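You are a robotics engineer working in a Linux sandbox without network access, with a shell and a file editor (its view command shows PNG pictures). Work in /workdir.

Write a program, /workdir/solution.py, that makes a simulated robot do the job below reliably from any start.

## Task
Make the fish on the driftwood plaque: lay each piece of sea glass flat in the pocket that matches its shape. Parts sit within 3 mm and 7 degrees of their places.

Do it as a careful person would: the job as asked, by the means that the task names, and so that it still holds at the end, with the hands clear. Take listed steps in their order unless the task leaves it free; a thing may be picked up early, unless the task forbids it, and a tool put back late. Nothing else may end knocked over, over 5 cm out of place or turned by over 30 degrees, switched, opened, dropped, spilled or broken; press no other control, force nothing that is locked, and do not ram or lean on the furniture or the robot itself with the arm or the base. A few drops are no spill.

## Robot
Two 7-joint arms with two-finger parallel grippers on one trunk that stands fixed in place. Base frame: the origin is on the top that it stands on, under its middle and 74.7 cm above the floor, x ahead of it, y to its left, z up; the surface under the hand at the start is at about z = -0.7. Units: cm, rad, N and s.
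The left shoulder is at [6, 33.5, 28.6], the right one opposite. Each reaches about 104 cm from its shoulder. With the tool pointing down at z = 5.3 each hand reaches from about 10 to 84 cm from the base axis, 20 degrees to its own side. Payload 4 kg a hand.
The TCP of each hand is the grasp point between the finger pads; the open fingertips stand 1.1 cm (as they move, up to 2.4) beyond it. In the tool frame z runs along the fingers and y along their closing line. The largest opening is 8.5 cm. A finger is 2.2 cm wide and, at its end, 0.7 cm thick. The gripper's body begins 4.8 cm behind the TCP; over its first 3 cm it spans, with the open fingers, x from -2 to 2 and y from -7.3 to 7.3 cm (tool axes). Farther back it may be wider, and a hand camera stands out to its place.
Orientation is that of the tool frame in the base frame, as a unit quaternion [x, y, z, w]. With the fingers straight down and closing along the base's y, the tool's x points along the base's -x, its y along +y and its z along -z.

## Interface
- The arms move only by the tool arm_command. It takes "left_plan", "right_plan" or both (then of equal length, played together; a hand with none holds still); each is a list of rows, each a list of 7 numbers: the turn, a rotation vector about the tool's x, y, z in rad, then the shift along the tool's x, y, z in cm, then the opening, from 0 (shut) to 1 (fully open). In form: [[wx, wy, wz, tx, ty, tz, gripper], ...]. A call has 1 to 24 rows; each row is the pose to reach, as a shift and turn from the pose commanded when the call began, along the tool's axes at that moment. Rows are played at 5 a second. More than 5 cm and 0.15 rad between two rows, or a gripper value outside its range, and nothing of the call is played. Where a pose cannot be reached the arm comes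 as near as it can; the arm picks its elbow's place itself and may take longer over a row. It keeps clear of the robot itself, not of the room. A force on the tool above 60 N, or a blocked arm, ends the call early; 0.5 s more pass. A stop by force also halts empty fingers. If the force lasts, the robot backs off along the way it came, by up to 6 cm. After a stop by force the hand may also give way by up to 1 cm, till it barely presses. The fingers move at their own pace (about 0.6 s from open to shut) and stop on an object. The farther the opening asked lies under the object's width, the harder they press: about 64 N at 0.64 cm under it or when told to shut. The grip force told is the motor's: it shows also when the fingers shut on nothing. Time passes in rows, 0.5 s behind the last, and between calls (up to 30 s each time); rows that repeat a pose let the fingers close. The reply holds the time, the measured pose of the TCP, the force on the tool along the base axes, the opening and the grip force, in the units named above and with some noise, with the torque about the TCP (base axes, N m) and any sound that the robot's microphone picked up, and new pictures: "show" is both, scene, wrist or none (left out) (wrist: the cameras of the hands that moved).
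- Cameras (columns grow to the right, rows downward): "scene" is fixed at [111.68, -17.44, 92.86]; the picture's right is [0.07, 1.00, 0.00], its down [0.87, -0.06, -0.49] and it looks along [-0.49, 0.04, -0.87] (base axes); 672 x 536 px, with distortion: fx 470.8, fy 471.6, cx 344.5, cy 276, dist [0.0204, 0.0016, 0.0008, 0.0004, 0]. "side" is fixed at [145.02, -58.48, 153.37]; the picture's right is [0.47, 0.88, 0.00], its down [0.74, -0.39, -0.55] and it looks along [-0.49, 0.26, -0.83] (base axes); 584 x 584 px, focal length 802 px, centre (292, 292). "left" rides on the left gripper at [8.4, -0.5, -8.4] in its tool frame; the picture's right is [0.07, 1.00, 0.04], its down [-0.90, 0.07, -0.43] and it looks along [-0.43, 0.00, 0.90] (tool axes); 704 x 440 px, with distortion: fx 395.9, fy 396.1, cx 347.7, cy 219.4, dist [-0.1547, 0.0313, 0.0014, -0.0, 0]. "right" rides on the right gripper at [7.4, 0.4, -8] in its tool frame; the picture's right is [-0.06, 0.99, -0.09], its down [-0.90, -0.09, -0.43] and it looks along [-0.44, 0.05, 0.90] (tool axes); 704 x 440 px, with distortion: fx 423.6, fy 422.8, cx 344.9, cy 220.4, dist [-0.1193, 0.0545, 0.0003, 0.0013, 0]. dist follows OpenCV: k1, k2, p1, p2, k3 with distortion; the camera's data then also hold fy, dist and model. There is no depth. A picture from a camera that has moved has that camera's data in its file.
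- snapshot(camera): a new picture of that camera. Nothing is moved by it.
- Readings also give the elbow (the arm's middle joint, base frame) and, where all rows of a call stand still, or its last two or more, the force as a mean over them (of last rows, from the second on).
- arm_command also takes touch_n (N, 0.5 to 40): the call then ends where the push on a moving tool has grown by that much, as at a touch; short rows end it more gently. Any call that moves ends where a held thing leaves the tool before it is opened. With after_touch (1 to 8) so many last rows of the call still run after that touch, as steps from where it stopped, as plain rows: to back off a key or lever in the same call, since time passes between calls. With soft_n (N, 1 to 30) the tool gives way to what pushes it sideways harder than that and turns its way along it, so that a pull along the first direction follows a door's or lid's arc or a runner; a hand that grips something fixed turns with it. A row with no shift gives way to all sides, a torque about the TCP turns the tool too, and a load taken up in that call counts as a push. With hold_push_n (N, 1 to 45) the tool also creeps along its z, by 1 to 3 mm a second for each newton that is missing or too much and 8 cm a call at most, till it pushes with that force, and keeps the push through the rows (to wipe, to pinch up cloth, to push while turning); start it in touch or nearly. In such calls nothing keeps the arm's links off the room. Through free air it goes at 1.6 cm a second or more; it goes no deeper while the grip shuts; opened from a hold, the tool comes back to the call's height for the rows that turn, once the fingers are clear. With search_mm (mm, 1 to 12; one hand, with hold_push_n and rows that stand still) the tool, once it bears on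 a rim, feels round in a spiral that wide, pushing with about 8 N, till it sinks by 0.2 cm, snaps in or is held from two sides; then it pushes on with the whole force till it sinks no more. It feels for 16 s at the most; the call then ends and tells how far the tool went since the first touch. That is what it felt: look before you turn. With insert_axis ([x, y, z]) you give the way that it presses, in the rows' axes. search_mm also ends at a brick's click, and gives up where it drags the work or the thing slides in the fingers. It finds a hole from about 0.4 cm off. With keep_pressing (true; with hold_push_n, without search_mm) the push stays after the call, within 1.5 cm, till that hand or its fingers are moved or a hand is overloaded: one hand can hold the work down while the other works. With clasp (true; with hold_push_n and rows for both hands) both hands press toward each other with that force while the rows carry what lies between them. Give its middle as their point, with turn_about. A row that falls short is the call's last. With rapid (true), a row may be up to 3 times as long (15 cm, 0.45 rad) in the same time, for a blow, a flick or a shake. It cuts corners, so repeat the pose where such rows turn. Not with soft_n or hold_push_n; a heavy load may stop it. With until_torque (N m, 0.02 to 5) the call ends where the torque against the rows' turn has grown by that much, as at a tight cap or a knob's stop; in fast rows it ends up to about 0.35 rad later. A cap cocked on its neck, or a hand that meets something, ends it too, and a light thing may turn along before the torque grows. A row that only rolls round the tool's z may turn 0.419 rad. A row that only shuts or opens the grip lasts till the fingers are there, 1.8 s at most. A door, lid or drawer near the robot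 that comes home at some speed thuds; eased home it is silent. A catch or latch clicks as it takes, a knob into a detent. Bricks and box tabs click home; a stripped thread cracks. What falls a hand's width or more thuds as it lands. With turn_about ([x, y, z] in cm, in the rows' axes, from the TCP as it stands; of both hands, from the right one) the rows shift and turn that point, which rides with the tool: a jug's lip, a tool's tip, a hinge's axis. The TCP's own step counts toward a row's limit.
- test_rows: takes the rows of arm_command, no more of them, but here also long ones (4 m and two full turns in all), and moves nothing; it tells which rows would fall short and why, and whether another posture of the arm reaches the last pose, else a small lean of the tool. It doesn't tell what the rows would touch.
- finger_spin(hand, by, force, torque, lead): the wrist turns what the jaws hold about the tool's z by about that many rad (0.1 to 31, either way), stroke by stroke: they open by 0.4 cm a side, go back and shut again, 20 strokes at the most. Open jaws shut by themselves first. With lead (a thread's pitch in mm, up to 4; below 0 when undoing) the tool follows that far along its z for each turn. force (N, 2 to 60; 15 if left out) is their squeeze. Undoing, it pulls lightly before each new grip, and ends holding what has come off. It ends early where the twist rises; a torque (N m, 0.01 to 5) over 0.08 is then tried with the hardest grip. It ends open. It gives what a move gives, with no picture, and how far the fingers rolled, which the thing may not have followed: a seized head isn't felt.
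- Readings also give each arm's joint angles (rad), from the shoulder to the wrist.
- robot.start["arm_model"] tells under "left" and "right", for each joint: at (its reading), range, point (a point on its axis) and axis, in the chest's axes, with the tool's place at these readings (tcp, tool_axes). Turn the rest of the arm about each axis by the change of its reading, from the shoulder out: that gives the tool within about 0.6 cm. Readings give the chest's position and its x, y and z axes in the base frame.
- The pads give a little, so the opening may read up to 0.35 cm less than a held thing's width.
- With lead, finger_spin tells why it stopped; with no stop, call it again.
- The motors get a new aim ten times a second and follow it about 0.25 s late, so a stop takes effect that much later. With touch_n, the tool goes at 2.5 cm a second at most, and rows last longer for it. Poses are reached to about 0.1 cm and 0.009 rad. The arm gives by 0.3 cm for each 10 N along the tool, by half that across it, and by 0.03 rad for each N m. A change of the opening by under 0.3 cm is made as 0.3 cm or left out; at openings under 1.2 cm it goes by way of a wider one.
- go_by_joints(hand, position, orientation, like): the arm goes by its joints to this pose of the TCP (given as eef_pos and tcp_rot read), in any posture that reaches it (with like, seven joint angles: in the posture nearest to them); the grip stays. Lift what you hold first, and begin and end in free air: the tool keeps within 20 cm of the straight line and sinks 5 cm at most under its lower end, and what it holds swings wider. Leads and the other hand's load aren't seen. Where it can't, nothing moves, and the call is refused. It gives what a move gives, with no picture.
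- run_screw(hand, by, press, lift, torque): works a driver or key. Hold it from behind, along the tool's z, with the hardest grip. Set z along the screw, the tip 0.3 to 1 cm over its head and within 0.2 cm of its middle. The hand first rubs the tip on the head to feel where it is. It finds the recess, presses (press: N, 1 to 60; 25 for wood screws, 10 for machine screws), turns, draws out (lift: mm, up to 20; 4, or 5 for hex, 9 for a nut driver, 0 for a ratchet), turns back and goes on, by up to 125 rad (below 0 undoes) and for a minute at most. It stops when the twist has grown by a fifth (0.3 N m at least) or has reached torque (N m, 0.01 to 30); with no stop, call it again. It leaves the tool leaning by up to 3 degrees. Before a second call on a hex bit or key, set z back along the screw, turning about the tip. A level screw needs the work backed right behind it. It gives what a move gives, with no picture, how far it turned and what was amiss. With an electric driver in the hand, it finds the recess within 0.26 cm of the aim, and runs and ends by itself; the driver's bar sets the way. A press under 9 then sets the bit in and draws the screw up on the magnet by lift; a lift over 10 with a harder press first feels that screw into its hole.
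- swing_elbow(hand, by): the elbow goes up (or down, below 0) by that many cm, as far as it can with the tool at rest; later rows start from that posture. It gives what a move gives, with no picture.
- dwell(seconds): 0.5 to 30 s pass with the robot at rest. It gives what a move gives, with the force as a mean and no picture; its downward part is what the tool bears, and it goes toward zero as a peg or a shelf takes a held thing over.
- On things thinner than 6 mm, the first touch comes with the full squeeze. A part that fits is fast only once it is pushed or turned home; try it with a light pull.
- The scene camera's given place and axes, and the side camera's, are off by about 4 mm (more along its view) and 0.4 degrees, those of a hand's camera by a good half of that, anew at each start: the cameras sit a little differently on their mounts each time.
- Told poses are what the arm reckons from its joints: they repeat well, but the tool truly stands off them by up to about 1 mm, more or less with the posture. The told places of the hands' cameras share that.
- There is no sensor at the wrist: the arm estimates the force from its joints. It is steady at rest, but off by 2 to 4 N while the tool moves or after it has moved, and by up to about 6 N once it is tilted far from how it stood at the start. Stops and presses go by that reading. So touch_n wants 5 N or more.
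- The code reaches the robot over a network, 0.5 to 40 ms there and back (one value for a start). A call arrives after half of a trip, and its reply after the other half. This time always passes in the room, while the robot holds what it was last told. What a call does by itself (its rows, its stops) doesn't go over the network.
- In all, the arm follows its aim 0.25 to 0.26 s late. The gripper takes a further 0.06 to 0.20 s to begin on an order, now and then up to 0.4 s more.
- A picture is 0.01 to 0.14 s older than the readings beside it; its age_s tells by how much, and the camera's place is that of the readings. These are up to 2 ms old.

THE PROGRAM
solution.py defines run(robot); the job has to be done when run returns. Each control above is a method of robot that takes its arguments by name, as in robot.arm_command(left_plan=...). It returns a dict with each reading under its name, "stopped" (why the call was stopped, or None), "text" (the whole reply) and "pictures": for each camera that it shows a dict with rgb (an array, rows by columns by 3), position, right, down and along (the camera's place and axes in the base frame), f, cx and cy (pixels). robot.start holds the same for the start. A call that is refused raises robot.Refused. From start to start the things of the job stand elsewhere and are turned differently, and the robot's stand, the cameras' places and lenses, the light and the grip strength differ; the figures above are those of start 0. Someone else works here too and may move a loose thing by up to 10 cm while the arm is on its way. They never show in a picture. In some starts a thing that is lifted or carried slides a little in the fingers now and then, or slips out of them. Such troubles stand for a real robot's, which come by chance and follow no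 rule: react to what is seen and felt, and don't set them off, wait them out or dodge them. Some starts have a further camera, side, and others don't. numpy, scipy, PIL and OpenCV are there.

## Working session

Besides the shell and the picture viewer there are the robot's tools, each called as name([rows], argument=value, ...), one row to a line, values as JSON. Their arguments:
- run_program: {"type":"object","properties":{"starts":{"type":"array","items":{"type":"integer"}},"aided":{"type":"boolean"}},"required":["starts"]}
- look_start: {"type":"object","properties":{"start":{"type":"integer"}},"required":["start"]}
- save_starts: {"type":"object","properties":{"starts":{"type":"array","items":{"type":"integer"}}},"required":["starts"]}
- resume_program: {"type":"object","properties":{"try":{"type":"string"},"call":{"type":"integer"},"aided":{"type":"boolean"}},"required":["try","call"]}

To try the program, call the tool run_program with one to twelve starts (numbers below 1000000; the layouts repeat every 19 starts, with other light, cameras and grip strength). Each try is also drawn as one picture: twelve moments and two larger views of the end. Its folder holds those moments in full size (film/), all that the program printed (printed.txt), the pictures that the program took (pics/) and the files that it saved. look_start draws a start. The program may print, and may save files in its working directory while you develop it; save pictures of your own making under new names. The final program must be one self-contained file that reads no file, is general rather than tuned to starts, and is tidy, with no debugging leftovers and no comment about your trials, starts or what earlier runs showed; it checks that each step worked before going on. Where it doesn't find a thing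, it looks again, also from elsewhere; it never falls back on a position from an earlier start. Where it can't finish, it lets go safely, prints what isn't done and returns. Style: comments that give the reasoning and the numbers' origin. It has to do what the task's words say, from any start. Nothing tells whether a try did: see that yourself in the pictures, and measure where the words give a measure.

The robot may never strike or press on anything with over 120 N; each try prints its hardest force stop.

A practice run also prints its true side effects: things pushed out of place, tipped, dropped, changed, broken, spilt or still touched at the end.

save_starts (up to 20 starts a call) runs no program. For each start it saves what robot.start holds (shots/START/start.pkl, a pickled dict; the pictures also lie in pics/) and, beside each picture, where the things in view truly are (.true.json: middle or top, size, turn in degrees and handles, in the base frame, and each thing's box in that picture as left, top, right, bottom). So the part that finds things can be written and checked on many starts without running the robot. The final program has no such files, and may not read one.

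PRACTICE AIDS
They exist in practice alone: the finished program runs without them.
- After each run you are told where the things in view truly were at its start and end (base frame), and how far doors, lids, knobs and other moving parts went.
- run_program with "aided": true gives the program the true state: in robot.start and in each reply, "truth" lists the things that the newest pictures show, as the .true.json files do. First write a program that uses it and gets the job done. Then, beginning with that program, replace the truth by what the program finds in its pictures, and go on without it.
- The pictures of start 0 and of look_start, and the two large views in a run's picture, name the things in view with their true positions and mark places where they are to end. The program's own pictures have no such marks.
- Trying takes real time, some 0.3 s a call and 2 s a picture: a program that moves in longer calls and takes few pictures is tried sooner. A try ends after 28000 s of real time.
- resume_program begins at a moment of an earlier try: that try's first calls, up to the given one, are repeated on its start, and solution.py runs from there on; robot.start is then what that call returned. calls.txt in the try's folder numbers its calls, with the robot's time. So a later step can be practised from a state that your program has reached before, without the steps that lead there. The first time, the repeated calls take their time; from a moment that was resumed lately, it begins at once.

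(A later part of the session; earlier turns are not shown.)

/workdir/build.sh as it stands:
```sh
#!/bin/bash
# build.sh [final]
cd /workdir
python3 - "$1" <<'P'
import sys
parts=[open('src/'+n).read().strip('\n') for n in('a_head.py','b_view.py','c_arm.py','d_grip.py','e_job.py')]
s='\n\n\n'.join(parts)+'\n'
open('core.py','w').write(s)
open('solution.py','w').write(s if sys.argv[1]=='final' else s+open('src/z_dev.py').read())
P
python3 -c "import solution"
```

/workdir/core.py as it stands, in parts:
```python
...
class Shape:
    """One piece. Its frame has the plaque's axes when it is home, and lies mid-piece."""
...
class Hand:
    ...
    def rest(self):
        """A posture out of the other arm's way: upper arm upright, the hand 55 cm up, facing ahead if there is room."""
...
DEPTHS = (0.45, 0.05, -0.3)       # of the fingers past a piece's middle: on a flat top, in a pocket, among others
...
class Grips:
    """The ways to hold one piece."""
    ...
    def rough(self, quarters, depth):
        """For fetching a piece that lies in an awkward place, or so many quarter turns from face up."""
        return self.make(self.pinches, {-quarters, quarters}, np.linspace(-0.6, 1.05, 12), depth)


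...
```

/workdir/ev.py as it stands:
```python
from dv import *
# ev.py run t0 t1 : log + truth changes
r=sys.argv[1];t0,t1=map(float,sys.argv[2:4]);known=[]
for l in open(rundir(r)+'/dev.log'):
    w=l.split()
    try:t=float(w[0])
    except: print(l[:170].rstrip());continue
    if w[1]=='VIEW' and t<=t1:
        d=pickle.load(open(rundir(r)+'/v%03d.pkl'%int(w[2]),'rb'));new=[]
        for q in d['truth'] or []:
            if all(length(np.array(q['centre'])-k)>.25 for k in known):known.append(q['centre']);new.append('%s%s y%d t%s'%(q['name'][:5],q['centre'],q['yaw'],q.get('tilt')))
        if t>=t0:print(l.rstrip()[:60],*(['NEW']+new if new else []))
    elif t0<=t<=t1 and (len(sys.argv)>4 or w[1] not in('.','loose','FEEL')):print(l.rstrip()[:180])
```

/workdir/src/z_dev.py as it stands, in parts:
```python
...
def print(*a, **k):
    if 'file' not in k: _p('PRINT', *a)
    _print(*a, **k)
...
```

```bash
cd /workdir && sed -n 290,550p src/e_job.py
```

```text
            room = np.where(points[..., 2] > top + 0.1, room, np.minimum(room, outside(polygon, points)))
        return room.min(1)

    def take_costs(self, hand, piece, grips):
        """Postures and costs for taking a piece with each of some grips."""
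        tools = piece.pose @ [grip.tool for grip in grips]
        joints, cost = hand.postures(from_above(tools))
        cost += [grip.cost + grip.pinch.cost for grip in grips] + 100 * tools[:, 2, 1] ** 2
        cost += 100 * np.maximum(0.5 - self.finger_room(piece, grips, ENTRY, 1.6), 0)
        return joints, cost + 5 * (not hand.other.parked) + travel_time(hand.joints, joints)

    def seat_costs(self, hand, piece):
        """Postures and costs for laying a piece in its pocket with each square grip."""
        grips, home = self.grips[piece.shape.index].square, replace(piece, pose=self.plaque @ piece.shape.home)
        joints, cost = hand.postures(from_beside(home.pose @ [grip.tool for grip in grips]))
        return joints, np.where(self.finger_room(home, grips, RELEASE, 0.8) > 0.25, cost, np.inf)

    def plan_direct(self, hand, piece):
        """The cheapest way to take a piece straight to its pocket."""
        grips = self.grips[piece.shape.index].square
        there, take_cost = self.take_costs(hand, piece, grips)
        home, seat_cost = self.seat_costs(hand, piece)
        cost = take_cost + seat_cost + travel_time(there, home)
        face_up = piece in self.loose and piece.pose[2, 2] > 0.9
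        return Plan(cost.min() if face_up else np.inf, hand, piece, grips[cost.argmin()], True)

    def plan_relay(self, hand, piece):
        """The cheapest way to take a piece from where it lies, to be laid on a free spot."""
        grips = [grip for depth in (DEPTHS[:1] if piece in self.loose else DEPTHS)
                 for grip in self.grips[piece.shape.index].rough(round(1 - piece.pose[2, 2]), depth)]
        cost = self.take_costs(hand, piece, grips)[1]
        return Plan(RELAY_COST + cost.min(), hand, piece, grips[cost.argmin()], False)

    def plan(self, pieces):
        plan = cheapest(self.plan_direct(hand, piece) for hand in self.hands for piece in pieces)
        if plan.cost > RELAY_COST:
            plan = cheapest([plan] + [self.plan_relay(hand, piece) for hand in self.hands for piece in pieces])
        if not np.isfinite(plan.cost):
            self.tries[plan.piece.shape.index] += 2
            self.forget(plan.piece)
            raise Setback(f"no hand can take the {plan.piece.shape.name} where it seems to lie")
        return plan

    def onward_costs(self, piece, poses):
        """What it would cost to go on with a piece from each of some poses: to seat it, or to turn it over."""
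        grips, afterwards = self.grips[piece.shape.index].square, [self.seat_costs(hand, piece)[1] for hand in self.hands]
        if poses[0, 2, 2] < 0:
            grips = [grip for grip in self.grips[piece.shape.index].rough(2, DEPTHS[0]) if grip.rest[2, 2] > 0]
            afterwards = [np.array([grip.cost + grip.pinch.cost for grip in grips]) / 4] * 2
        tools = poses[:, None] @ [grip.tool for grip in grips]
        return np.min([hand.postures(from_above(tools))[1].reshape(tools.shape[:2]) + cost
                       for hand, cost in zip(self.hands, afterwards)], (0, 2)).clip(0, RELAY_COST)

    def free_spot(self, hand):
        """The tool's pose for laying the held piece on bare table, from where it is easy to go on with."""
        points = self.room.grid[::8, ::8].reshape(-1, 2)
        room = np.min([self.room.lookup(self.room.to_clutter, points), outside(self.border, points)]
                      + [length(points - piece.place[:2]) - 3.5 for piece in [*self.loose, *self.strays]], 0)
        # 7 cm of room hold half a piece and an open finger, with 2 cm to spare.
        cost = (20 * np.maximum(7 - room, 0) + 20 * self.room.lookup(self.room.to_table, points)
                + 0.3 * length(points - self.plaque[:2, 3]) + 0.15 * length(points - hand.pose[:2, 3]))
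        chosen = np.repeat(np.argsort(cost)[:30], 12)
        spots = [flat_pose(at_height(points[at], self.room.ground), number * np.pi / 6)
                 for number, at in enumerate(chosen)] @ hand.grip.rest
        goals = spots @ np.linalg.inv(hand.load.pose)
        joints, laying = hand.postures(from_above(goals))
        if abs(hand.grip.rest[2, 2]) > 0.9:     # else it is left to tip over, and lands as it will
            laying += 2 * self.onward_costs(hand.load, spots)
        return goals[np.argmin(cost[chosen] + laying + travel_time(hand.joints, joints))]

    # Handling

    def approach(self, plan):
        """Hover over a piece and look again, till the grip planned from the last picture is right below."""
        for _ in range(4):
            hand, expected = plan.hand, plan.piece
            hand.reach(from_above(plan.grasp))
            if expected in self.strays:         # just seen from three sides, which one picture can't better
                return plan
            seen = self.note_pieces(hand.look())
            seen = [piece for piece in seen if piece.shape is expected.shape or length(piece.place - expected.place) < 3]
            if not seen:
                plan.grip.cost += 5
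                self.forget(expected)
                raise Setback(f"the {expected.shape.name} is not where it was seen")
            plan = self.plan([min(seen, key=lambda piece: length(piece.place - expected.place))])
            off = step_between(hand.pose, raised(plan.grasp, CARRY))
            if plan.hand is hand and length(off[:3]) < 2.5 and length(off[3:]) < 0.3:
                return plan
        raise Setback(f"the {plan.piece.shape.name} looks different in each picture")

    def take(self, plan):
        hand, piece, pinch = plan.hand, plan.piece, plan.grip.pinch
        pinch.cost += 6         # should the piece have to be taken again, another pinch comes first
        hand.gap = pinch.width + ENTRY
        hand.move(backed(plan.grasp, CARRY - 1), backed(plan.grasp, 2.0))
        hand.feel_to(plan.grasp, 0.3)
        if hand.pose[2, 3] > plan.grasp[2, 3] + 0.2:
            raise Setback(f"the fingers met something on the way down to the {piece.shape.name}")
        hand.set_gap(pinch.width - SQUEEZE)
        self.forget(piece)
        if not hand.squeezes or abs(hand.read("finger_gap") - pinch.width) > 0.4:
            raise Setback(f"the fingers didn't close on the {piece.shape.name} as planned")
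        hand.load, hand.grip = replace(piece, pose=np.linalg.inv(hand.pose) @ piece.pose), plan.grip
        hand.load.pose[1, 3] = np.linalg.inv(plan.grip.tool)[1, 3]      # the pads centre what they hold
        self.bare |= outside(piece.outline, self.room.grid) < 2
        hand.move(raised(hand.aim, CARRY))

    def measure_load(self, hand, view):
        """Fit the held piece to a picture. One picture can't tell a slide down from one along the pads,
        so a piece that is over 2 mm from where it was has to be gripped anew."""
        load = hand.load
        pads = make_pose(down(0), [0, 0, load.place[2]])
        solid = apply(np.linalg.inv(pads), load.solid)
        view.hidden[:] = 0      # the camera sits between the fingers' planes, so they never hide the piece
        fit = fit_glass([view], solid, load.hue, hand.pose @ pads, [0.3, 0.015, 0.01, 0.002, 0.004, 0.04], [0.4, 0.2, 0.1])
        shift = step_between(hand.pose @ pads, fit.pose)
        slide = np.hypot(length(shift[:3]), 2 * shift[5])       # of a corner 2 cm from the middle
        if fit.agreement < 0.5 or slide > 0.2:
            raise Setback(f"the {load.shape.name} has shifted in the fingers")
        # Two measurements of one place differ by about 0.6 mm and are averaged; more is a true slide.
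        load.pose = pads @ step_pose(shift * np.interp(slide, [0.07, 0.2], [0.5, 0.9])) @ np.linalg.inv(pads) @ load.pose

    def set_down(self, hand):
        """Lay the held piece on a free spot of the table, and look at it there."""
        goal = self.free_spot(hand)
        hand.reach(from_above(goal))
        hand.feel_to(raised(goal, -0.4), 0.25)
        hand.let_go()
        self.look_after(hand, hand.tips)

    def find_pocket(self, hand):
        """Hold the piece beside its pocket, and measure both in one picture. Returns the piece's home."""
        shape = hand.load.shape
        for _ in range(3):
            hand.reach(from_beside(self.plaque @ shape.home @ np.linalg.inv(hand.load.pose)))
            view = hand.look()
            plaque = self.see_plaque(view.without([apply(hand.pose, hand.load.solid)], 0.3), shape.index)
            if plaque is not None:
                self.measure_load(hand, view)
                return plaque @ shape.home
        raise Setback(f"the pocket of the {shape.name} can't be made out")

    def sink(self, hand, seat, tries):
        """Lower the tool till it is felt to stop. Returns whether the piece got down past the rim.

        On the rim it stops 4.5 mm short of its seat. Aslant in the fingers, it may meet the floor 2.5 mm short.
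        """
        over_rim = POCKET_DEPTH * self.scale + 0.25
        # Where the pocket may truly be; each landing on the rim rules out the places around it.
        shifts = at_height(plan_grid([0, 0], 0.4, 0.04).reshape(-1, 2), 0)
        belief = np.exp(-(length(shifts) / 0.15) ** 2)
        way_in = raised(seat, 2.4)
        for _ in range(tries):
            aim = flat_pose(shifts[belief.argmax()]) @ seat
            hand.move(way_in, raised(aim, over_rim))
            hand.feel_to(raised(aim, -0.3), 0.15)
            reached = hand.pose[:3, 3] - seat[:3, 3]
            if reached[2] < 0.27:
                return True
            belief *= 1 - np.exp(-(length(shifts[:, :2] - reached[:2]) / PLAY) ** 4)
            way_in = raised(hand.aim, max(over_rim - reached[2], 0.2))
        hand.move(raised(hand.aim, 2.0))
        return False

    def press(self, hand, top):
        """Press on a piece with the fingertips together. Returns how far it stands over the point `top`."""
        hand.gap = 0.3
        tool = make_pose(hand.aim[:3, :3], top + fingertip(hand.gap) * Z_AXIS)
        hand.move(raised(tool, 2.5), raised(tool, 0.9))
        hand.feel_to(raised(tool, -0.3), 0.15)
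        rise = hand.pose[2, 3] - tool[2, 3]
        hand.move(raised(hand.aim, CARRY))
        return rise

    def lay_in(self, hand):
        """Lay the held piece in its pocket, measuring again if it misses; then feel and see that it is home."""
        piece = hand.load
        self.measure_load(hand, hand.look())
        for tries in (2, 6):
            home = self.find_pocket(hand)
            if self.sink(hand, home @ np.linalg.inv(piece.pose), tries):
                break
        else:
            raise Setback(f"the {piece.shape.name} doesn't sink into its pocket")
        hand.let_go()
        # With one end on the rim, the part under the fingertips would stand 3.5 mm too high.
        if (self.press(hand, apply(home, piece.shape.height / 2 * Z_AXIS)) > 0.2
                or not self.lies_home(hand, [hand.look()], piece)):
            raise Setback(f"the {piece.shape.name} doesn't seem to lie in its pocket")
        self.placed[piece.shape.index] = piece

    def recover(self, _):
        """After a setback, get the working hand free and clear, and see how things lie under it."""
        for hand in self.hands:
            if hand.load and hand.squeezes:
                hand.move(raised(hand.aim, max(self.room.ground + CARRY - apply(hand.pose, hand.load.solid)[:, 2].min(), 0)))
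                return self.set_down(hand)
            if hand.load or hand.tips[2] < self.plaque[2, 3] + 2 * CARRY:
                hand.let_go()
                return self.look_after(hand, hand.tips)

    def move_a_piece(self):
        self.room.include([piece.place for piece in self.wanted()], 8)
        plan = self.plan(self.wanted())
        self.tries[plan.piece.shape.index] += 1
        plan = self.approach(plan)
        self.take(plan)
        if plan.direct:
            self.lay_in(plan.hand)
        else:
            self.set_down(plan.hand)

    def fill_pockets(self, _):
        """Move pieces till none is left that can be found and handled, then check the whole fish."""
        while any(self.tries[index] < TRIES for index in self.empty):
            try:
                if not self.wanted():
                    self.search()
                if not self.wanted():
                    break
                self.move_a_piece()
            except Setback as setback:
                print(setback)
                persist(self.recover)
        done = len(self.placed)
        self.check_fish()
        if len(self.placed) < done:
            raise Setback("a piece has left its pocket")

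    def park(self):
        for hand in sorted(self.hands, key=lambda hand: hand.parked):
            hand.park()

    def finish(self):
        """Lower whatever is still held onto what lies below it, draw the hands back, and tell what isn't done."""
        for hand in self.hands:
            with reporting():
                if hand.load and hand.squeezes:
                    hand.feel_to(raised(hand.aim, self.room.ground - hand.tips[2]), 0.25)
            with reporting():
                if hand.load:
                    hand.let_go()
                hand.park()
        if self.empty:
            print("Not done; not in its pocket:", ", ".join(NAMES[index] for index in self.empty))
        else:
            print("The fish is complete.")


def run(robot):
    job = Job(robot)
    with reporting():
        persist(job.survey)
        persist(job.fill_pockets)
    job.finish()
```

```bash
cd /workdir && ./build.sh && python3 - <<'P'
from core import *
import time
for scale in (0.93,1.07):
    for i in range(10):
        t=time.time()
        g=Grips(Shape(i,scale))
        print(scale,i,len(g.pinches),len(g.square),[[len(g.rough(q,d)) for d in DEPTHS] for q in (0,1,2)], sum(x.rest[2,2]>0 for x in g.rough(2,DEPTHS[0])), '%.1f'%(time.time()-t))
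P
```

```text
0.93 0 24 12 [[576, 576, 576], [887, 934, 973], [984, 980, 977]] 25 4.0
0.93 1 13 8 [[312, 312, 312], [400, 430, 461], [529, 529, 529]] 13 2.1
0.93 2 16 10 [[384, 384, 384], [520, 573, 593], [655, 654, 654]] 18 2.6
0.93 3 15 6 [[360, 360, 360], [483, 539, 570], [607, 607, 607]] 8 2.5
0.93 4 22 8 [[528, 528, 528], [701, 777, 820], [889, 887, 885]] 9 3.6
0.93 5 14 4 [[336, 336, 336], [474, 514, 535], [577, 574, 574]] 20 2.3
0.93 6 14 4 [[336, 336, 336], [462, 500, 524], [572, 572, 571]] 13 2.3
0.93 7 19 4 [[456, 456, 456], [595, 666, 710], [773, 772, 772]] 14 3.1
0.93 8 20 8 [[480, 480, 480], [572, 642, 701], [805, 805, 804]] 5 3.3
0.93 9 19 4 [[456, 456, 456], [517, 582, 636], [762, 762, 761]] 2 3.2
1.07 0 24 12 [[576, 576, 576], [941, 975, 997], [988, 987, 985]] 32 3.8
1.07 1 13 8 [[312, 312, 312], [428, 462, 472], [529, 529, 529]] 13 2.0
1.07 2 14 10 [[336, 336, 336], [494, 525, 545], [571, 571, 571]] 12 2.2
1.07 3 15 6 [[360, 360, 360], [540, 573, 581], [609, 609, 608]] 10 2.3
1.07 4 22 8 [[528, 528, 528], [762, 823, 853], [893, 891, 891]] 13 3.5
1.07 5 11 4 [[264, 264, 264], [411, 428, 437], [461, 459, 457]] 28 1.8
1.07 6 14 4 [[336, 336, 336], [500, 528, 551], [575, 575, 574]] 16 2.2
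1.07 7 19 4 [[456, 456, 456], [674, 714, 737], [774, 774, 773]] 16 3.0
1.07 8 20 8 [[480, 480, 480], [626, 686, 728], [809, 809, 807]] 9 3.2
1.07 9 19 4 [[456, 456, 456], [562, 630, 679], [764, 764, 764]] 4 2.9
```

run_program(starts=[15,17,18,11], aided=true)

```text
start 15: the program ran to its end; ended at 533 s after 262 calls; force stops 0; side effects: none; picture: runs/011_start15/film.png
truly, at the start (base frame, cm): sea glass piece middle [47.7, 34.8, -0.2], turned 48.0 degrees; sea glass piece middle [22.6, -14.2, -0.2], turned -67.0 degrees; sea glass piece middle [13.8, 1.6, -0.2], turned 4.0 degrees; sea glass piece middle [51.1, 11.6, -0.2], turned -78.0 degrees; sea glass piece middle [24.6, 26.5, -0.2], turned 112.0 degrees; sea glass piece middle [42.2, 1.6, -0.2], turned 164.0 degrees; sea glass piece middle [14.7, -10.7, -0.2], turned -89.0 degrees; sea glass piece middle [31.4, -27.9, -0.2], turned 76.0 degrees; sea glass piece middle [3.9, -22.7, -0.2], turned 176.0 degrees; sea glass piece middle [-2.5, 25.1, -0.2], turned -31.0 degrees; pottery shard middle [50.3, -25.0, -0.5], turned -117.0 degrees; plant saucer middle [44.2, 56.5, 0.5], turned -84.0 degrees; pottery shard middle [22.6, 43.2, -0.5], turned 122.0 degrees; driftwood plaque middle [26.4, 5.9, 0.1], turned -77.0 degrees; mug middle [64.4, -31.1, 4.0], turned -145.0 degrees
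truly, at the end (base frame, cm): sea glass piece middle [24.0, 16.7, 1.3], turned -77.0 degrees; sea glass piece middle [25.0, 12.3, 1.3], turned -77.0 degrees; sea glass piece middle [25.7, 9.1, 1.3], turned -76.0 degrees; sea glass piece middle [26.5, 5.7, 1.3], turned -77.0 degrees; sea glass piece middle [27.6, 1.7, 1.3], turned -77.0 degrees; sea glass piece middle [31.3, -3.0, 1.3], turned -76.0 degrees; sea glass piece middle [26.2, -4.1, 1.3], turned -77.0 degrees; sea glass piece middle [31.5, 8.5, 1.3], turned -77.0 degrees; sea glass piece middle [20.3, 7.6, 1.3], turned -77.0 degrees; sea glass piece middle [29.1, 18.5, 1.3], turned -78.0 degrees
the right hand fell short: stopped in row 3 (right hand): the held thing left the tool; the commanded pose is now the measured one
The fish is complete.
sim 533 s, real 439 s, cpu 30 s

start 17: the program ran to its end; ended at 431 s after 225 calls; force stops 0; side effects: none; picture: runs/011_start17/film.png
truly, at the start (base frame, cm): sea glass piece middle [19.0, 4.6, 0.0], turned -115.0 degrees; sea glass piece middle [38.5, -41.1, 0.0], turned -39.0 degrees; sea glass piece middle [17.8, 34.3, 0.0], turned -120.0 degrees; sea glass piece middle [54.8, 2.0, 0.0], turned 167.0 degrees; sea glass piece middle [18.9, -5.3, 0.0], turned 144.0 degrees; sea glass piece middle [50.3, 14.0, 0.0], turned 69.0 degrees; sea glass piece middle [23.9, 25.2, 0.0], turned 96.0 degrees; sea glass piece middle [54.6, -13.9, 0.0], turned 123.0 degrees; sea glass piece middle [49.3, 0.2, 0.0], turned 166.0 degrees; sea glass piece middle [48.5, -24.8, 0.0], turned 173.0 degrees; driftwood plaque middle [33.8, -0.6, 0.3], turned -82.0 degrees; plant saucer middle [57.3, 45.1, 0.6], turned -164.0 degrees;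 pottery shard middle [41.9, 34.1, -0.4], turned -31.0 degrees
truly, at the end (base frame, cm): sea glass piece middle [32.4, 10.7, 1.5], turned -82.0 degrees; sea glass piece middle [33.0, 6.1, 1.5], turned -82.0 degrees; sea glass piece middle [33.4, 2.7, 1.5], turned -82.0 degrees; sea glass piece middle [33.9, -0.8, 1.5], turned -82.0 degrees; sea glass piece middle [34.6, -5.3, 1.5], turned -82.0 degrees; sea glass piece middle [38.1, -10.5, 1.5], turned -82.0 degrees; sea glass piece middle [32.5, -11.0, 1.5], turned -82.0 degrees; sea glass piece middle [39.4, 1.6, 1.5], turned -82.0 degrees; sea glass piece middle [27.7, 1.7, 1.5], turned -83.0 degrees; sea glass piece middle [37.9, 12.1, 1.5], turned -83.0 degrees
The fish is complete.
sim 430 s, real 371 s, cpu 21 s

start 18: the program ran to its end; ended at 525 s after 248 calls; force stops 0; side effects: none; picture: runs/011_start18/film.png
truly, at the start (base frame, cm): sea glass piece middle [16.3, 25.1, -0.3], turned 114.0 degrees; sea glass piece middle [8.7, 12.5, -0.3], turned 50.0 degrees; sea glass piece middle [15.8, -31.8, -0.3], turned -178.0 degrees; sea glass piece middle [26.1, 26.4, -0.3], turned 81.0 degrees; sea glass piece middle [50.8, -4.9, -0.3], turned -169.0 degrees; sea glass piece middle [29.9, -37.9, -0.3], turned 161.0 degrees; sea glass piece middle [31.5, 15.4, -0.3], turned 84.0 degrees; sea glass piece middle [53.5, 9.2, -0.3], turned 153.0 degrees; sea glass piece middle [27.2, -27.2, -0.3], turned 152.0 degrees; sea glass piece middle [61.5, -15.6, -0.3], turned 72.0 degrees; pottery shard middle [45.2, -40.7, -0.6], turned -54.0 degrees; mug middle [69.3, -39.4, 3.8], turned -91.0 degrees; plant saucer middle [51.8, 39.5, 0.4], turned -64.0 degrees; pottery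 shard middle [36.5, 33.3, -0.6], turned -52.0 degrees; driftwood plaque middle [31.3, -5.1, 0.0], turned -82.0 degrees
truly, at the end (base frame, cm): sea glass piece middle [29.9, 5.5, 1.1], turned -83.0 degrees; sea glass piece middle [30.5, 1.2, 1.1], turned -82.0 degrees; sea glass piece middle [30.9, -2.1, 1.1], turned -82.0 degrees; sea glass piece middle [31.3, -5.3, 1.1], turned -82.0 degrees; sea glass piece middle [32.1, -9.3, 1.1], turned -82.0 degrees; sea glass piece middle [35.1, -14.0, 1.1], turned -82.0 degrees; sea glass piece middle [30.1, -14.7, 1.1], turned -82.0 degrees; sea glass piece middle [36.4, -2.9, 1.1], turned -82.0 degrees; sea glass piece middle [25.6, -3.0, 1.1], turned -82.0 degrees; sea glass piece middle [35.1, 6.7, 1.1], turned -82.0 degrees
the back fin has shifted in the fingers
the belly fin is not where it was seen
The fish is complete.
sim 525 s, real 432 s, cpu 26 s

start 11: the program ran to its end; ended at 434 s after 223 calls; force stops 0; side effects: none; picture: runs/011_start11/film.png
truly, at the start (base frame, cm): sea glass piece middle [31.8, 16.3, 0.0], turned 48.0 degrees; sea glass piece middle [29.7, -28.1, 0.0], turned 94.0 degrees; sea glass piece middle [53.2, 4.4, 0.0], turned -7.0 degrees; sea glass piece middle [53.6, -3.6, 0.0], turned 10.0 degrees; sea glass piece middle [50.5, -29.9, 0.0], turned 87.0 degrees; sea glass piece middle [15.1, -11.7, 0.0], turned 121.0 degrees; sea glass piece middle [26.6, -48.8, 0.0], turned 64.0 degrees; sea glass piece middle [15.5, -19.2, 0.0], turned 113.0 degrees; sea glass piece middle [38.3, 30.1, 0.0], turned -66.0 degrees; sea glass piece middle [16.3, -29.7, 0.0], turned -26.0 degrees; pottery shard middle [33.6, -43.7, -0.3], turned -107.0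 degrees; mug middle [60.5, -54.7, 3.7], turned -122.0 degrees; driftwood plaque middle [34.3, -5.6, 0.3], turned -106.0 degrees; pottery shard middle [46.3, 23.7, -0.3], turned -71.0 degrees
truly, at the end (base frame, cm): sea glass piece middle [37.4, 5.2, 1.6], turned -106.0 degrees; sea glass piece middle [36.1, 0.8, 1.6], turned -106.0 degrees; sea glass piece middle [35.2, -2.5, 1.6], turned -105.0 degrees; sea glass piece middle [34.2, -5.8, 1.6], turned -106.0 degrees; sea glass piece middle [33.2, -9.9, 1.6], turned -105.0 degrees; sea glass piece middle [34.4, -15.9, 1.6], turned -105.0 degrees; sea glass piece middle [29.2, -14.3, 1.6], turned -105.0 degrees; sea glass piece middle [40.2, -5.7, 1.6], turned -105.0 degrees; sea glass piece middle [29.8, -1.2, 1.6], turned -106.0 degrees; sea glass piece middle [42.9, 4.3, 1.6], turned -104.0 degrees
The fish is complete.
sim 434 s, real 375 s, cpu 19 s
```

```bash
cd /workdir && cat rep.py; python3 rep.py 11
```

```text
import sys,glob,re,numpy as np
def vec(l): return np.array(re.findall(r'\[([^\]]*)\]',l)[-1].split(),float)
for a in sys.argv[1:]:
  for d in sorted(glob.glob('runs/%03d_*'%int(a))):
    L=open(d+'/dev.log').read().split('\n');print('==',d);row=None
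    for l in L:
        w=l.split()
        if len(w)<2:continue
        if w[1]=='mounts':print('  ',l[l.index('('):])
        elif w[1]=='PLAN':pl='%s %s%s c%s'%(w[2],w[3][0],' RELAY lean '+w[11] if 'RELAY' in l else '',w[5])
        elif w[1]=='FEEL' and w[2].startswith('take'):
            if row:print(row)
            row='%4.0f '%float(w[0])+pl
        elif w[1]=='fit_glass' and 'measure' in l:row+=' h%s/%+.0f'%(w[5][1:],vec(l)[0]*100)
        elif w[1]=='fit_glass' and 'lay_in' in l:row+=' home%s/%.0f'%(w[5][1:],np.linalg.norm(vec(l)[:2])*100)
        elif w[1]=='fit_plaque' and row:row+=' p%s'%w[4][1:]
        elif w[1]=='FEEL' and w[2].startswith(('lay','sink')):row+=' Z%+.0f'%((vec(l)[2]-.3)*100)
        elif w[1]=='FEEL' and w[2].startswith('press'):row+=' T%+.0f'%((vec(l)[2]-.3)*100)
        elif w[1]=='fit_glass':row+=' c%s/%.0f'%(w[5][1:],np.linalg.norm(vec(l)[:3])*100)
        elif w[1] in('locate','INSPECTED','PRINT','REFUSED','Traceback'):
            if row:row+=' !%s '%w[0]+' '.join(w[2:])[:70]
            else:print(l[:150])
    print(row)
== runs/011_start11
   (34.26 -5.55 1.24 -105.3) scale 0.9973 [0.045 0.03  0.046 0.032 0.032 0.04 ]
  76 #8 l c6.3 h.00/+2 p.86 h.71/+4 Z-6 T+5 home.88/6
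 103 #2 l c5.3 h.84/+1 p.96 h.93/-6 Z-2 T+8 home.93/7
 134 #7 l c6.3 h.93/+4 p.96 h.94/+4 Z-2 T+6 home.80/6
 164 #3 l c7.9 h.96/+7 p.90 h.93/-4 Z+0 T+6 home.79/5
 195 #1 l c7.7 h.88/-2 p.94 h.98/+2 Z+1 T+6 home.94/3
 227 #0 l c8.4 h.95/+4 p.88 h.96/+0 Z-3 T+9 home.96/5
 261 #5 l c8.2 h.77/+5 p.92 h.92/-2 Z-8 T+4 home.81/4
 299 #4 r c7.6 h.85/+2 p.96 h.97/-2 Z-9 T+4 home.98/4
 338 #6 r c16.2 h.88/+1 p.95 h.97/+0 Z-7 T+7 home.00/6
 370 #9 r RELAY lean -0.60 c52.4
 398 #9 l c6.7 h.99/+2 p.95 h.80/-3 Z-7 T+2 home.83/2 p.88 c.81/12 c.92/3 c.76/12 c.84/4 c.98/3 c.84/5 p.88 c.83/6 c.89/11 c.91/3 c.98/11 !434.4 The fish is complete.
== runs/011_start15
   (26.44 5.97 1.14 -76.6) scale 0.9817 [0.025 0.038 0.053 0.051 0.027 0.033]
  70 #6 l c2.3 h.88/+5 p.93 h.97/-5 Z-1 T-2 home.90/7
 100 #3 l c3.0 h.97/+5 p.91 h.81/+6 Z-2 T-2 home.86/6
 129 #7 l c10.4 h.98/-1 p.96 h.79/+2 Z+3 T-1 home.91/8
 168 #1 l c5.1 h.98/+5 p.94 h.96/+1 Z+0 T+1 home.98/3
 203 #4 r c10.4 h.94/+3 p.83 h.81/-1 Z+2 T-3 home.94/4
 239 #5 r c18.2 h.73/+8 p.82 h.79/+4 Z-3 T-5 !261.9 the right hand fell short: stopped in row 3 (right hand): the held thi p.72 !295.5 #5 (31.11 -3.08 1.34 -76.4) tilt 6 agree 0.86 t1.1 c.87/3 !295.5 #9 (14.37 0.44 0.39 -149.4) tilt 19 agree 0.39 t0.7 c.00/0 !295.5 look_after<recover<persist<fill_pockets<persist [31.149 -3.275 1.141] 
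 325 #0 l c23.8 h.90/-1 p.96 h.85/-1 Z-4 T-6 home.87/4
 357 #8 l RELAY lean -0.30 c54.2
 378 #8 l c4.7 h.00/+1 p.91 h.79/+5 Z+6 T+5 home.81/13
 409 #2 l RELAY lean -0.45 c52.2
 430 #2 l c8.3 h.95/+3 p.87 h.95/-1 Z+1 T-1 home.99/5
 481 #9 r RELAY lean -0.15 c58.3
 501 #9 r c1.8 h.94/+2 p.91 h.86/+2 Z-5 T-6 home.78/7 p.95 c.99/7 c.83/9 c.98/5 c.85/6 c.97/6 c.84/2 p.00 c.94/9 c.71/11 c.83/8 c.96/5 !533.0 The fish is complete.
== runs/011_start17
   (33.83 -0.60 1.31 -82.4) scale 1.0249 [0.044 0.031 0.071 0.05  0.024 0.04 ]
  82 #0 l c2.0 h.86/+13 p.90 h.97/-2 Z-5 T-2 home.96/2
 108 #4 l c7.3 h.95/+4 p.99 h.99/-5 Z+0 T-1 home.97/2
 142 #9 l c5.1 h.92/+3 p.97 h.87/+6 Z-1 T-1 home.76/6
 172 #5 l c6.8 h.80/+10 p.90 h.84/-6 Z-3 T-3 home.94/12
 203 #8 l c8.4 h.79/+6 p.94 h.90/+4 Z-8 T-3 home.87/4
 244 #1 r c6.5 h.92/+8 p.98 h.84/+3 Z-8 T-13 home.99/5
 276 #7 r c9.4 h.97/+2 p.96 h.81/-3 Z-1 T-12 home.92/12
 307 #3 r c8.0 h.86/+4 p.94 h.91/+5 Z-3 T-14 home.96/5
 339 #6 r c10.2 h.90/+2 p.98 h.92/+8 Z-3 T-13 home.88/4
 373 #2 r RELAY lean -0.30 c48.7
 396 #2 r c3.5 h.81/+6 p.98 h.94/+4 Z-3 T-12 home.93/3 p.98 c.99/10 c.85/3 c.80/12 c.89/6 c.96/7 c.96/8 p.00 c.89/8 c.88/5 c.84/8 c.84/5 !430.5 The fish is complete.
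== runs/011_start18
   (31.28 -5.09 0.95 -82.1) scale 0.9424 [0.026 0.02  0.02  0.025 0.019 0.018]
  70 #4 r c4.1 h.93/+6 p.94 h.85/+4 Z-4 T-1 home.93/5
  99 #1 r c6.5 h.88/+5 p.90 h.94/-1 Z-5 T-4 home.84/5
 133 #7 r c7.2 h.85/+2 p.89 h.62/+23 !144.4 the back fin has shifted in the fingers
 166 #7 r c0.8 h.95/+2 p.82 h.92/-0 Z-4 T-0 home.87/10 !190.4 the belly fin is not where it was seen !225.0 #9 (43.85 -41.28 -0.48 -46.2) tilt 97 agree 0.43 t1.7 c.00/0 !225.0 look_after<recover<persist<fill_pockets<persist [ 44.684 -41.037 0.948
 235 #9 r c10.5 h.92/+3 p.95 h.76/-6 Z-5 T-1 home.69/9
 273 #3 r c8.2 h.86/+3 p.92 h.90/-0 Z-6 T-2 home.90/8
 312 #8 l c7.3 h.90/+8 p.98 h.96/+2 Z-0 T-0 home.93/14
 344 #6 l c8.0 h.90/+3 p.91 h.96/-2 Z-3 T-2 home.93/9
 383 #0 r c22.0 h.92/+4 p.89 h.87/+2 Z-7 T-4 home.93/4
 422 #5 r c24.9 h.86/+7 p.82 h.83/+1 Z-16 T-13 home.96/4
 461 #2 r RELAY lean -0.60 c52.4
 492 #2 l c6.7 h.96/-0 p.95 h.98/+2 Z+3 T-0 home.96/7 p.80 c.80/3 c.92/8 c.92/6 c.83/8 c.98/4 c.00/3 p.97 c.82/14 c.93/7 c.89/10 c.92/11 !524.9 The fish is complete.
```

View /workdir/runs/011_start15/film.png

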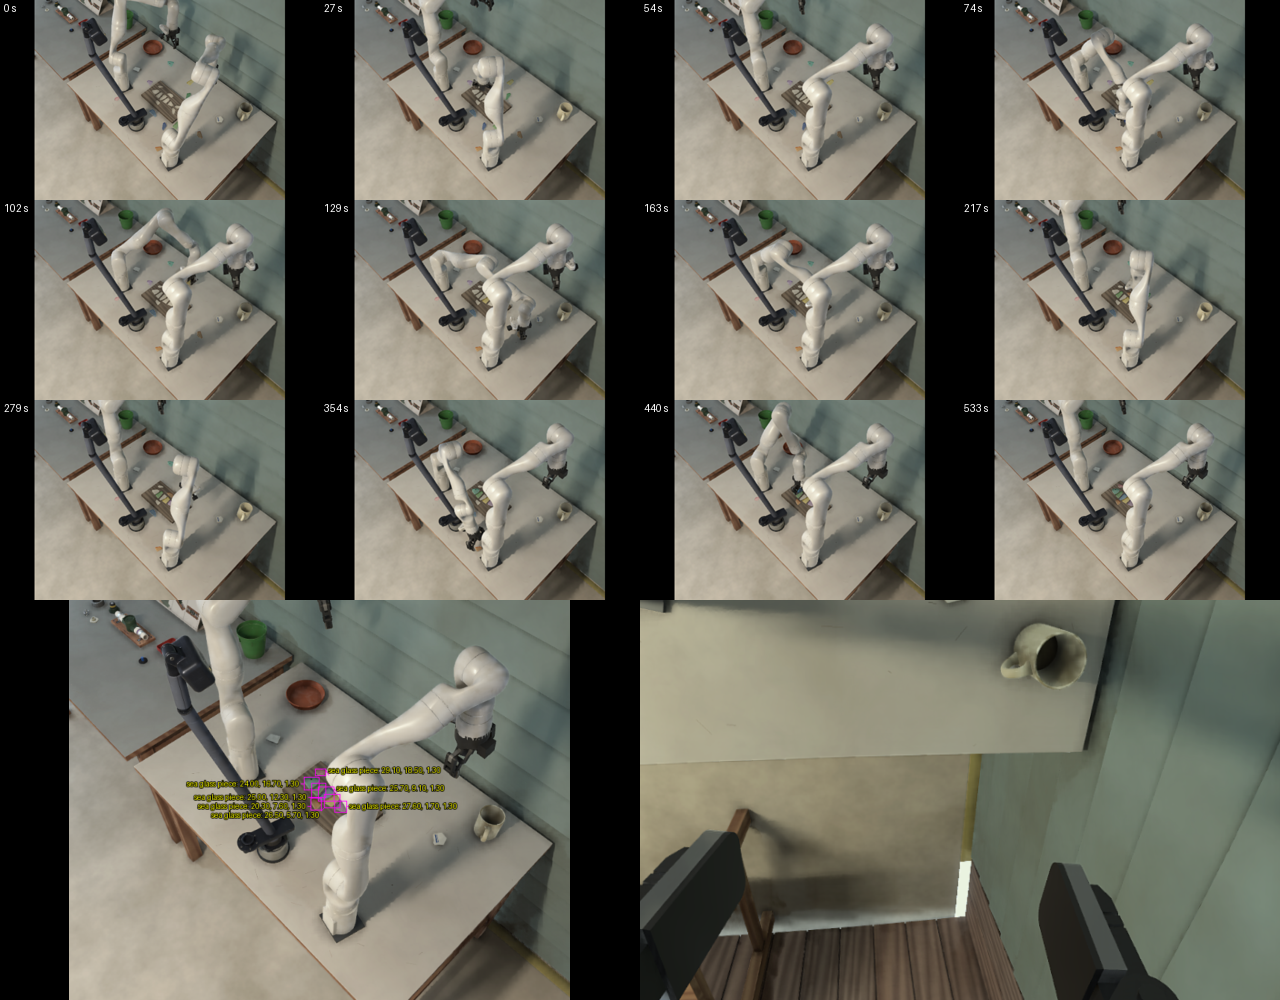

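```bash
cd /workdir && python3 ev.py 11:15 252 300 | cut -c1-260; echo; python3 ev.py 11:18 180 236 | cut -c1-330
```

```text
 261.9 PRINT the right hand fell short: stopped in row 3 (right hand): the held thing left the tool; the commanded pose is now the measured one
 266.0 VIEW 36 look_after<recover<persist<fill_pockets<persi NEW sea g[31.3, -3.0, 1.3] y-76 t0
 266.0 seen v36 t0.2
 280.2 VIEW 37 look_at<inspect<look_after<recover<persist<fi
 287.7 VIEW 38 look_at<inspect<look_after<recover<persist<fi
 295.5 VIEW 39 look_at<inspect<look_after<recover<persist<fi
 295.5 fit_plaque v37 agree 0.72 vis 0.38 [-0.038  0.027  0.026 -0.    -0.    -0.   ]
 295.5 seen v37 t0.2 #2(13.68 1.94 -0.18 5.3):0.78
 295.5 seen v38 t0.2
 295.5 seen v39 t0.1
 295.5 locate #5 (31.11 -3.08 1.34 -76.4) tilt 6 agree 0.86 t1.1
 295.5 fit_glass refit<lies_home<inspect<look_after<recover<persist v37 agree 0.87 vis 1.00 [-0.028  0.013  0.     0.088 -0.039  0.004]
 295.5 locate #9 (14.37 0.44 0.39 -149.4) tilt 19 agree 0.39 t0.7
 295.5 fit_glass refit<lies_home<inspect<look_after<recover<persist v37 agree 0.00 vis 0.00 [0. 0. 0. 0. 0. 0.]
 295.5 INSPECTED look_after<recover<persist<fill_pockets<persist [31.149 -3.275  1.141] strays [] empty [0, 2, 8, 9]
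 295.5 PLAN #0 left cost 42.6 w 4.84 gripcost 0.0 lean 0.00 t0.2 grasp (48.05 35.10 1.92 -117.3)

 185.9 VIEW 28 lay_in<move_a_piece<fill_pockets<persist NEW sea g[36.4, -2.9, 1.1] y-82 t0
 185.9 fit_glass refit<lies_home<lay_in<move_a_piece<fill_pockets<p v28 agree 0.87 vis 1.00 [ 0.006  0.095 -0.     0.    -0.     0.015]
 185.9 PLAN #8 right cost 9.5 w 2.50 gripcost 0.0 lean 0.00 t0.4 grasp (44.67 -41.04 2.06 128.9)
 190.4 VIEW 29 approach<move_a_piece<fill_pockets<persist
 190.4 seen v29 t0.1
 190.4 PRINT the belly fin is not where it was seen
 194.0 VIEW 30 look_after<recover<persist<fill_pockets<persi
 194.0 seen v30 t0.1
 209.5 VIEW 31 look_at<inspect<look_after<recover<persist<fi
 217.3 VIEW 32 look_at<inspect<look_after<recover<persist<fi
 225.0 VIEW 33 look_at<inspect<look_after<recover<persist<fi
 225.0 seen v31 t0.2
 225.0 seen v32 t0.3 #5(29.91 -37.80 -0.32 161.2):1.00
 225.0 seen v33 t0.3 #5(30.04 -37.82 -0.32 161.4):0.99
 225.0 locate #9 (43.85 -41.28 -0.48 -46.2) tilt 97 agree 0.43 t1.7
 225.0 fit_glass refit<lies_home<inspect<look_after<recover<persist v31 agree 0.00 vis 0.00 [0. 0. 0. 0. 0. 0.]
 225.0 INSPECTED look_after<recover<persist<fill_pockets<persist [ 44.684 -41.037   0.948] strays [] empty [0, 2, 3, 5, 6, 8, 9]
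 225.0 PLAN #9 right cost 12.5 w 2.28 gripcost 0.0 lean 0.00 t0.4 grasp (61.83 -15.52 2.07 128.7)
 231.4 VIEW 34 approach<move_a_piece<fill_pockets<persist
 231.4 seen v34 t0.2 #9(61.56 -15.68 -0.32 71.7):1.00
 231.4 PLAN #9 right cost 10.5 w 2.28 gripcost 0.0 lean 0.00 t0.0 grasp (61.43 -15.78 2.07 128.6)
```

```bash
cd /workdir && python3 ev.py 11:15 236 268 all | cut -c1-230; python3 ev.py 11:15 212 228 all | cut -c1-230; grep -h "press<" runs/011_*/dev.log | grep feel_to | awk '{print}' | sed 's/.*F \[\([^]]*\)\].*gap \([0-9.]*\) \([0-9.-]*\).*/\1 | \2 \3/' | tr '\n' ';'
```

```text
 237.2   . arm r move<take<move_a_piece<fill_pockets<persist [42.98, 2.14, 4.16] F [0.6, -0.6, 0.3] gap 4.04 0.0 q3 -0.01
 239.1   . arm r feel_to<take<move_a_piece<fill_pockets<persist [42.94, 2.1, 2.16] F [0.1, -0.1, -1.1] gap 4.04 0.2 q3 -0.01
 239.1 FEEL take<move_a_piece<fill_pockets<persist False rest [ 0.066 -0.028 -0.008]
 240.4   . arm r set_gap<take<move_a_piece<fill_pockets<persist [42.97, 2.18, 2.2] F [1.4, -0.2, -0.5] gap 2.96 39.5 q3 -0.01
 241.7   . arm r move<take<move_a_piece<fill_pockets<persist [42.97, 2.19, 6.48] F [1.7, 0.7, -1.1] gap 2.96 39.8 q3 -0.01
 242.7   . arm r look<lay_in<move_a_piece<fill_pockets<persist [42.98, 2.19, 6.48] F [1.6, 0.6, -1.0] gap 2.96 39.5 q3 -0.01
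 242.7 VIEW 34 lay_in<move_a_piece<fill_pockets<persist NEW sea g[42.2, 1.6, 4.1] y164 t0
 242.7 fit_glass measure_load<lay_in<move_a_piece<fill_pockets<pers v34 agree 0.73 vis 1.00 [ 0.083 -0.006 -0.     0.     0.003  0.003]
 249.3   . go_ r travel<reach<find_pocket<lay_in<move_a_piece<fill_ [34.61, -3.63, 6.58] F [3.1, -0.8, 0.1] gap 2.96 39.6 dq 0.01
 250.2   . arm r look<find_pocket<lay_in<move_a_piece<fill_pockets< [34.61, -3.63, 6.57] F [3.2, -0.9, 0.1] gap 2.96 39.6 q3 -0.01
 250.2 VIEW 35 find_pocket<lay_in<move_a_piece<fill_pockets< NEW sea g[35.5, -4.0, 4.2] y-76 t0
 250.2 fit_plaque v35 agree 0.82 vis 0.20 [ 0.003  0.021 -0.007 -0.001 -0.    -0.001]
 250.2 fit_glass measure_load<find_pocket<lay_in<move_a_piece<fill_ v35 agree 0.79 vis 1.00 [0.041 0.001 0.001 0.    0.003 0.009]
 252.0   . arm r move<sink<lay_in<move_a_piece<fill_pockets<persist [30.38, -2.67, 4.4] F [0.8, -1.5, -1.9] gap 2.96 39.5 q3 0.01
 254.1   . arm r feel_to<sink<lay_in<move_a_piece<fill_pockets<pers [30.41, -2.66, 3.68] F [0.5, -1.2, 0.1] gap 2.96 39.4 q3 0.01 stopped in row 7 (right hand): the force on the to
 254.1 FEEL sink<lay_in<move_a_piece<fill_pockets<persist True rest [-0.018 -0.011  0.274]
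 255.6   . arm r set_gap<let_go<lay_in<move_a_piece<fill_pockets<pe [30.41, -2.65, 3.68] F [0.6, -1.0, -0.3] gap 3.35 0.1 q3 0.01
 256.9   . arm r move<let_go<lay_in<move_a_piece<fill_pockets<persi [30.43, -2.64, 8.02] F [0.5, -0.2, 1.4] gap 3.35 0.0 q3 -0.00
 258.3   . arm r move<press<lay_in<move_a_piece<fill_pockets<persis [31.09, -3.17, 5.33] F [0.1, 2.0, 1.4] gap 0.29 0.1 q3 -0.01
 261.1   . arm r feel_to<press<lay_in<move_a_piece<fill_pockets<per [31.16, -3.14, 4.38] F [0.8, 1.8, 3.6] gap 0.0 22.1 q3 -0.01
 261.1 FEEL press<lay_in<move_a_piece<fill_pockets<persist False rest [ 0.038 -0.002  0.247]
 261.9   . arm r move<press<lay_in<move_a_piece<fill_pockets<persis [31.15, -3.24, 6.28] F [-1.2, 1.2, 0.5] gap 0.2 0.1 q3 -0.02 stopped in row 3 (right hand): the held thing left 
 261.9 PRINT the right hand fell short: stopped in row 3 (right hand): the held thing left the tool; the commanded pose is now the measured one
 263.0   . arm r set_gap<let_go<recover<persist<fill_pockets<persis [31.16, -3.22, 6.29] F [-0.9, 1.2, -0.3] gap 0.6 0.0 q3 -0.02
 264.3   . arm r move<let_go<recover<persist<fill_pockets<persist [31.15, -3.27, 10.6] F [1.8, 0.1, -0.5] gap 0.6 0.0 q3 -0.04
 266.0   . arm r look<look_after<recover<persist<fill_pockets<persi [31.14, -3.27, 10.57] F [1.6, 0.0, -0.5] gap 8.52 0.0 q3 -0.04
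 266.0 VIEW 36 look_after<recover<persist<fill_pockets<persi NEW sea g[31.3, -3.0, 1.3] y-76 t0
 266.0 seen v36 t0.2
 217.0   . go_ r travel<reach<find_pocket<lay_in<move_a_piece<fill_ [29.92, -1.51, 6.49] F [0.6, 0.3, -1.6] gap 3.76 39.5 dq 0.00
 217.9   . arm r look<find_pocket<lay_in<move_a_piece<fill_pockets< [29.93, -1.51, 6.48] F [0.5, 0.3, -1.7] gap 3.76 39.7 q3 -0.00
 217.9 VIEW 31 find_pocket<lay_in<move_a_piece<fill_pockets< NEW sea g[29.7, -1.9, 4.2] y-77 t0
 217.9 fit_plaque v31 agree 0.83 vis 0.20 [ 0.127 -0.022 -0.004  0.     0.001 -0.001]
 217.9 fit_glass measure_load<find_pocket<lay_in<move_a_piece<fill_ v31 agree 0.81 vis 1.00 [-0.013 -0.007  0.     0.    -0.     0.02 ]
 219.7   . arm r move<sink<lay_in<move_a_piece<fill_pockets<persist [27.78, 2.11, 4.35] F [1.8, 1.1, -0.9] gap 3.76 40.0 q3 0.00
 221.8   . arm r feel_to<sink<lay_in<move_a_piece<fill_pockets<pers [27.78, 2.08, 3.62] F [-1.2, 0.2, -0.6] gap 3.76 39.7 q3 0.00 stopped in row 7 (right hand): the force on the to
 221.8 FEEL sink<lay_in<move_a_piece<fill_pockets<persist True rest [-0.013 -0.013  0.317]
 223.1   . arm r set_gap<let_go<lay_in<move_a_piece<fill_pockets<pe [27.78, 2.08, 3.62] F [-1.2, 0.0, -1.0] gap 4.12 0.0 q3 0.00
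 224.4   . arm r move<let_go<lay_in<move_a_piece<fill_pockets<persi [27.75, 2.03, 7.9] F [-1.5, 0.7, -1.9] gap 4.12 0.0 q3 -0.01
 225.5   . arm r move<press<lay_in<move_a_piece<fill_pockets<persis [27.45, 1.71, 5.26] F [1.2, 0.5, 0.1] gap 0.23 0.2 q3 -0.01
4.1, -1.2, 0.4 | 0.21 2.6;2.9, -0.2, -0.3 | 0.29 0.0;0.7, -0.8, 6.3 | 0.23 0.0;0.6, -1.2, -0.9 | 0.29 0.1;2.3, -1.0, 1.6 | 0.36 0.3;1.4, -2.3, 1.7 | 0.21 0.1;0.2, 0.1, 0.2 | 0.21 0.1;0.1, 0.8, -1.3 | 0.36 0.1;0.8, 0.6, -0.2 | 0.23 0.0;2.8, -0.7, 0.8 | 0.29 0.0;-0.9, 0.7, 0.2 | 0.0 15.1;-0.3, 0.4, 1.0 | 0.33 0.0;-0.5, -0.5, -0.1 | 0.0 12.4;0.3, -0.7, -1.2 | 0.36 0.1;-1.6, -1.1, 0.4 | 0.23 0.1;0.8, 1.8, 3.6 | 0.0 22.1;-0.6, 1.0, 0.3 | 0.0 12.8;-1.8, 0.2, 0.1 | 0.29 0.0;0.1, 0.2, -0.5 | 0.23 0.0;-0.6, 0.3, 2.2 | 0.33 0.1;-1.9, -0.1, 0.6 | 0.27 0.0;-0.9, -1.0, 2.2 | 0.27 0.1;-1.0, -1.0, 0.2 | 0.2 0.0;-2.1, -0.5, 15.8 | 0.12 3.1;-2.1, -0.8, 1.4 | 0.27 0.1;-2.5, 1.0, 3.9 | 0.27 0.6;-1.6, -1.6, 5.7 | 0.31 0.0;-1.0, -1.4, 4.5 | 0.31 0.0;-0.3, -0.3, 1.1 | 0.35 0.1;-2.2, -0.8, 3.1 | 0.27 0.0;-3.0, -0.8, 0.7 | 0.28 0.1;-2.0, -0.7, -1.5 | 0.0 48.0;-2.4, -0.8, -0.3 | 0.32 0.1;-3.4, -3.0, 1.0 | 0.24 0.3;-2.5, -2.0, 2.3 | 0.32 0.1;-2.0, -1.4, -1.0 | 0.2 0.1;-0.6, -1.3, 1.3 | 0.4 0.0;-2.3, 0.7, 5.0 | 0.0 0.0;-2.1, -1.3, 1.2 | 0.32 0.3;-1.7, 0.3, 1.7 | 0.24 0.0;
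```

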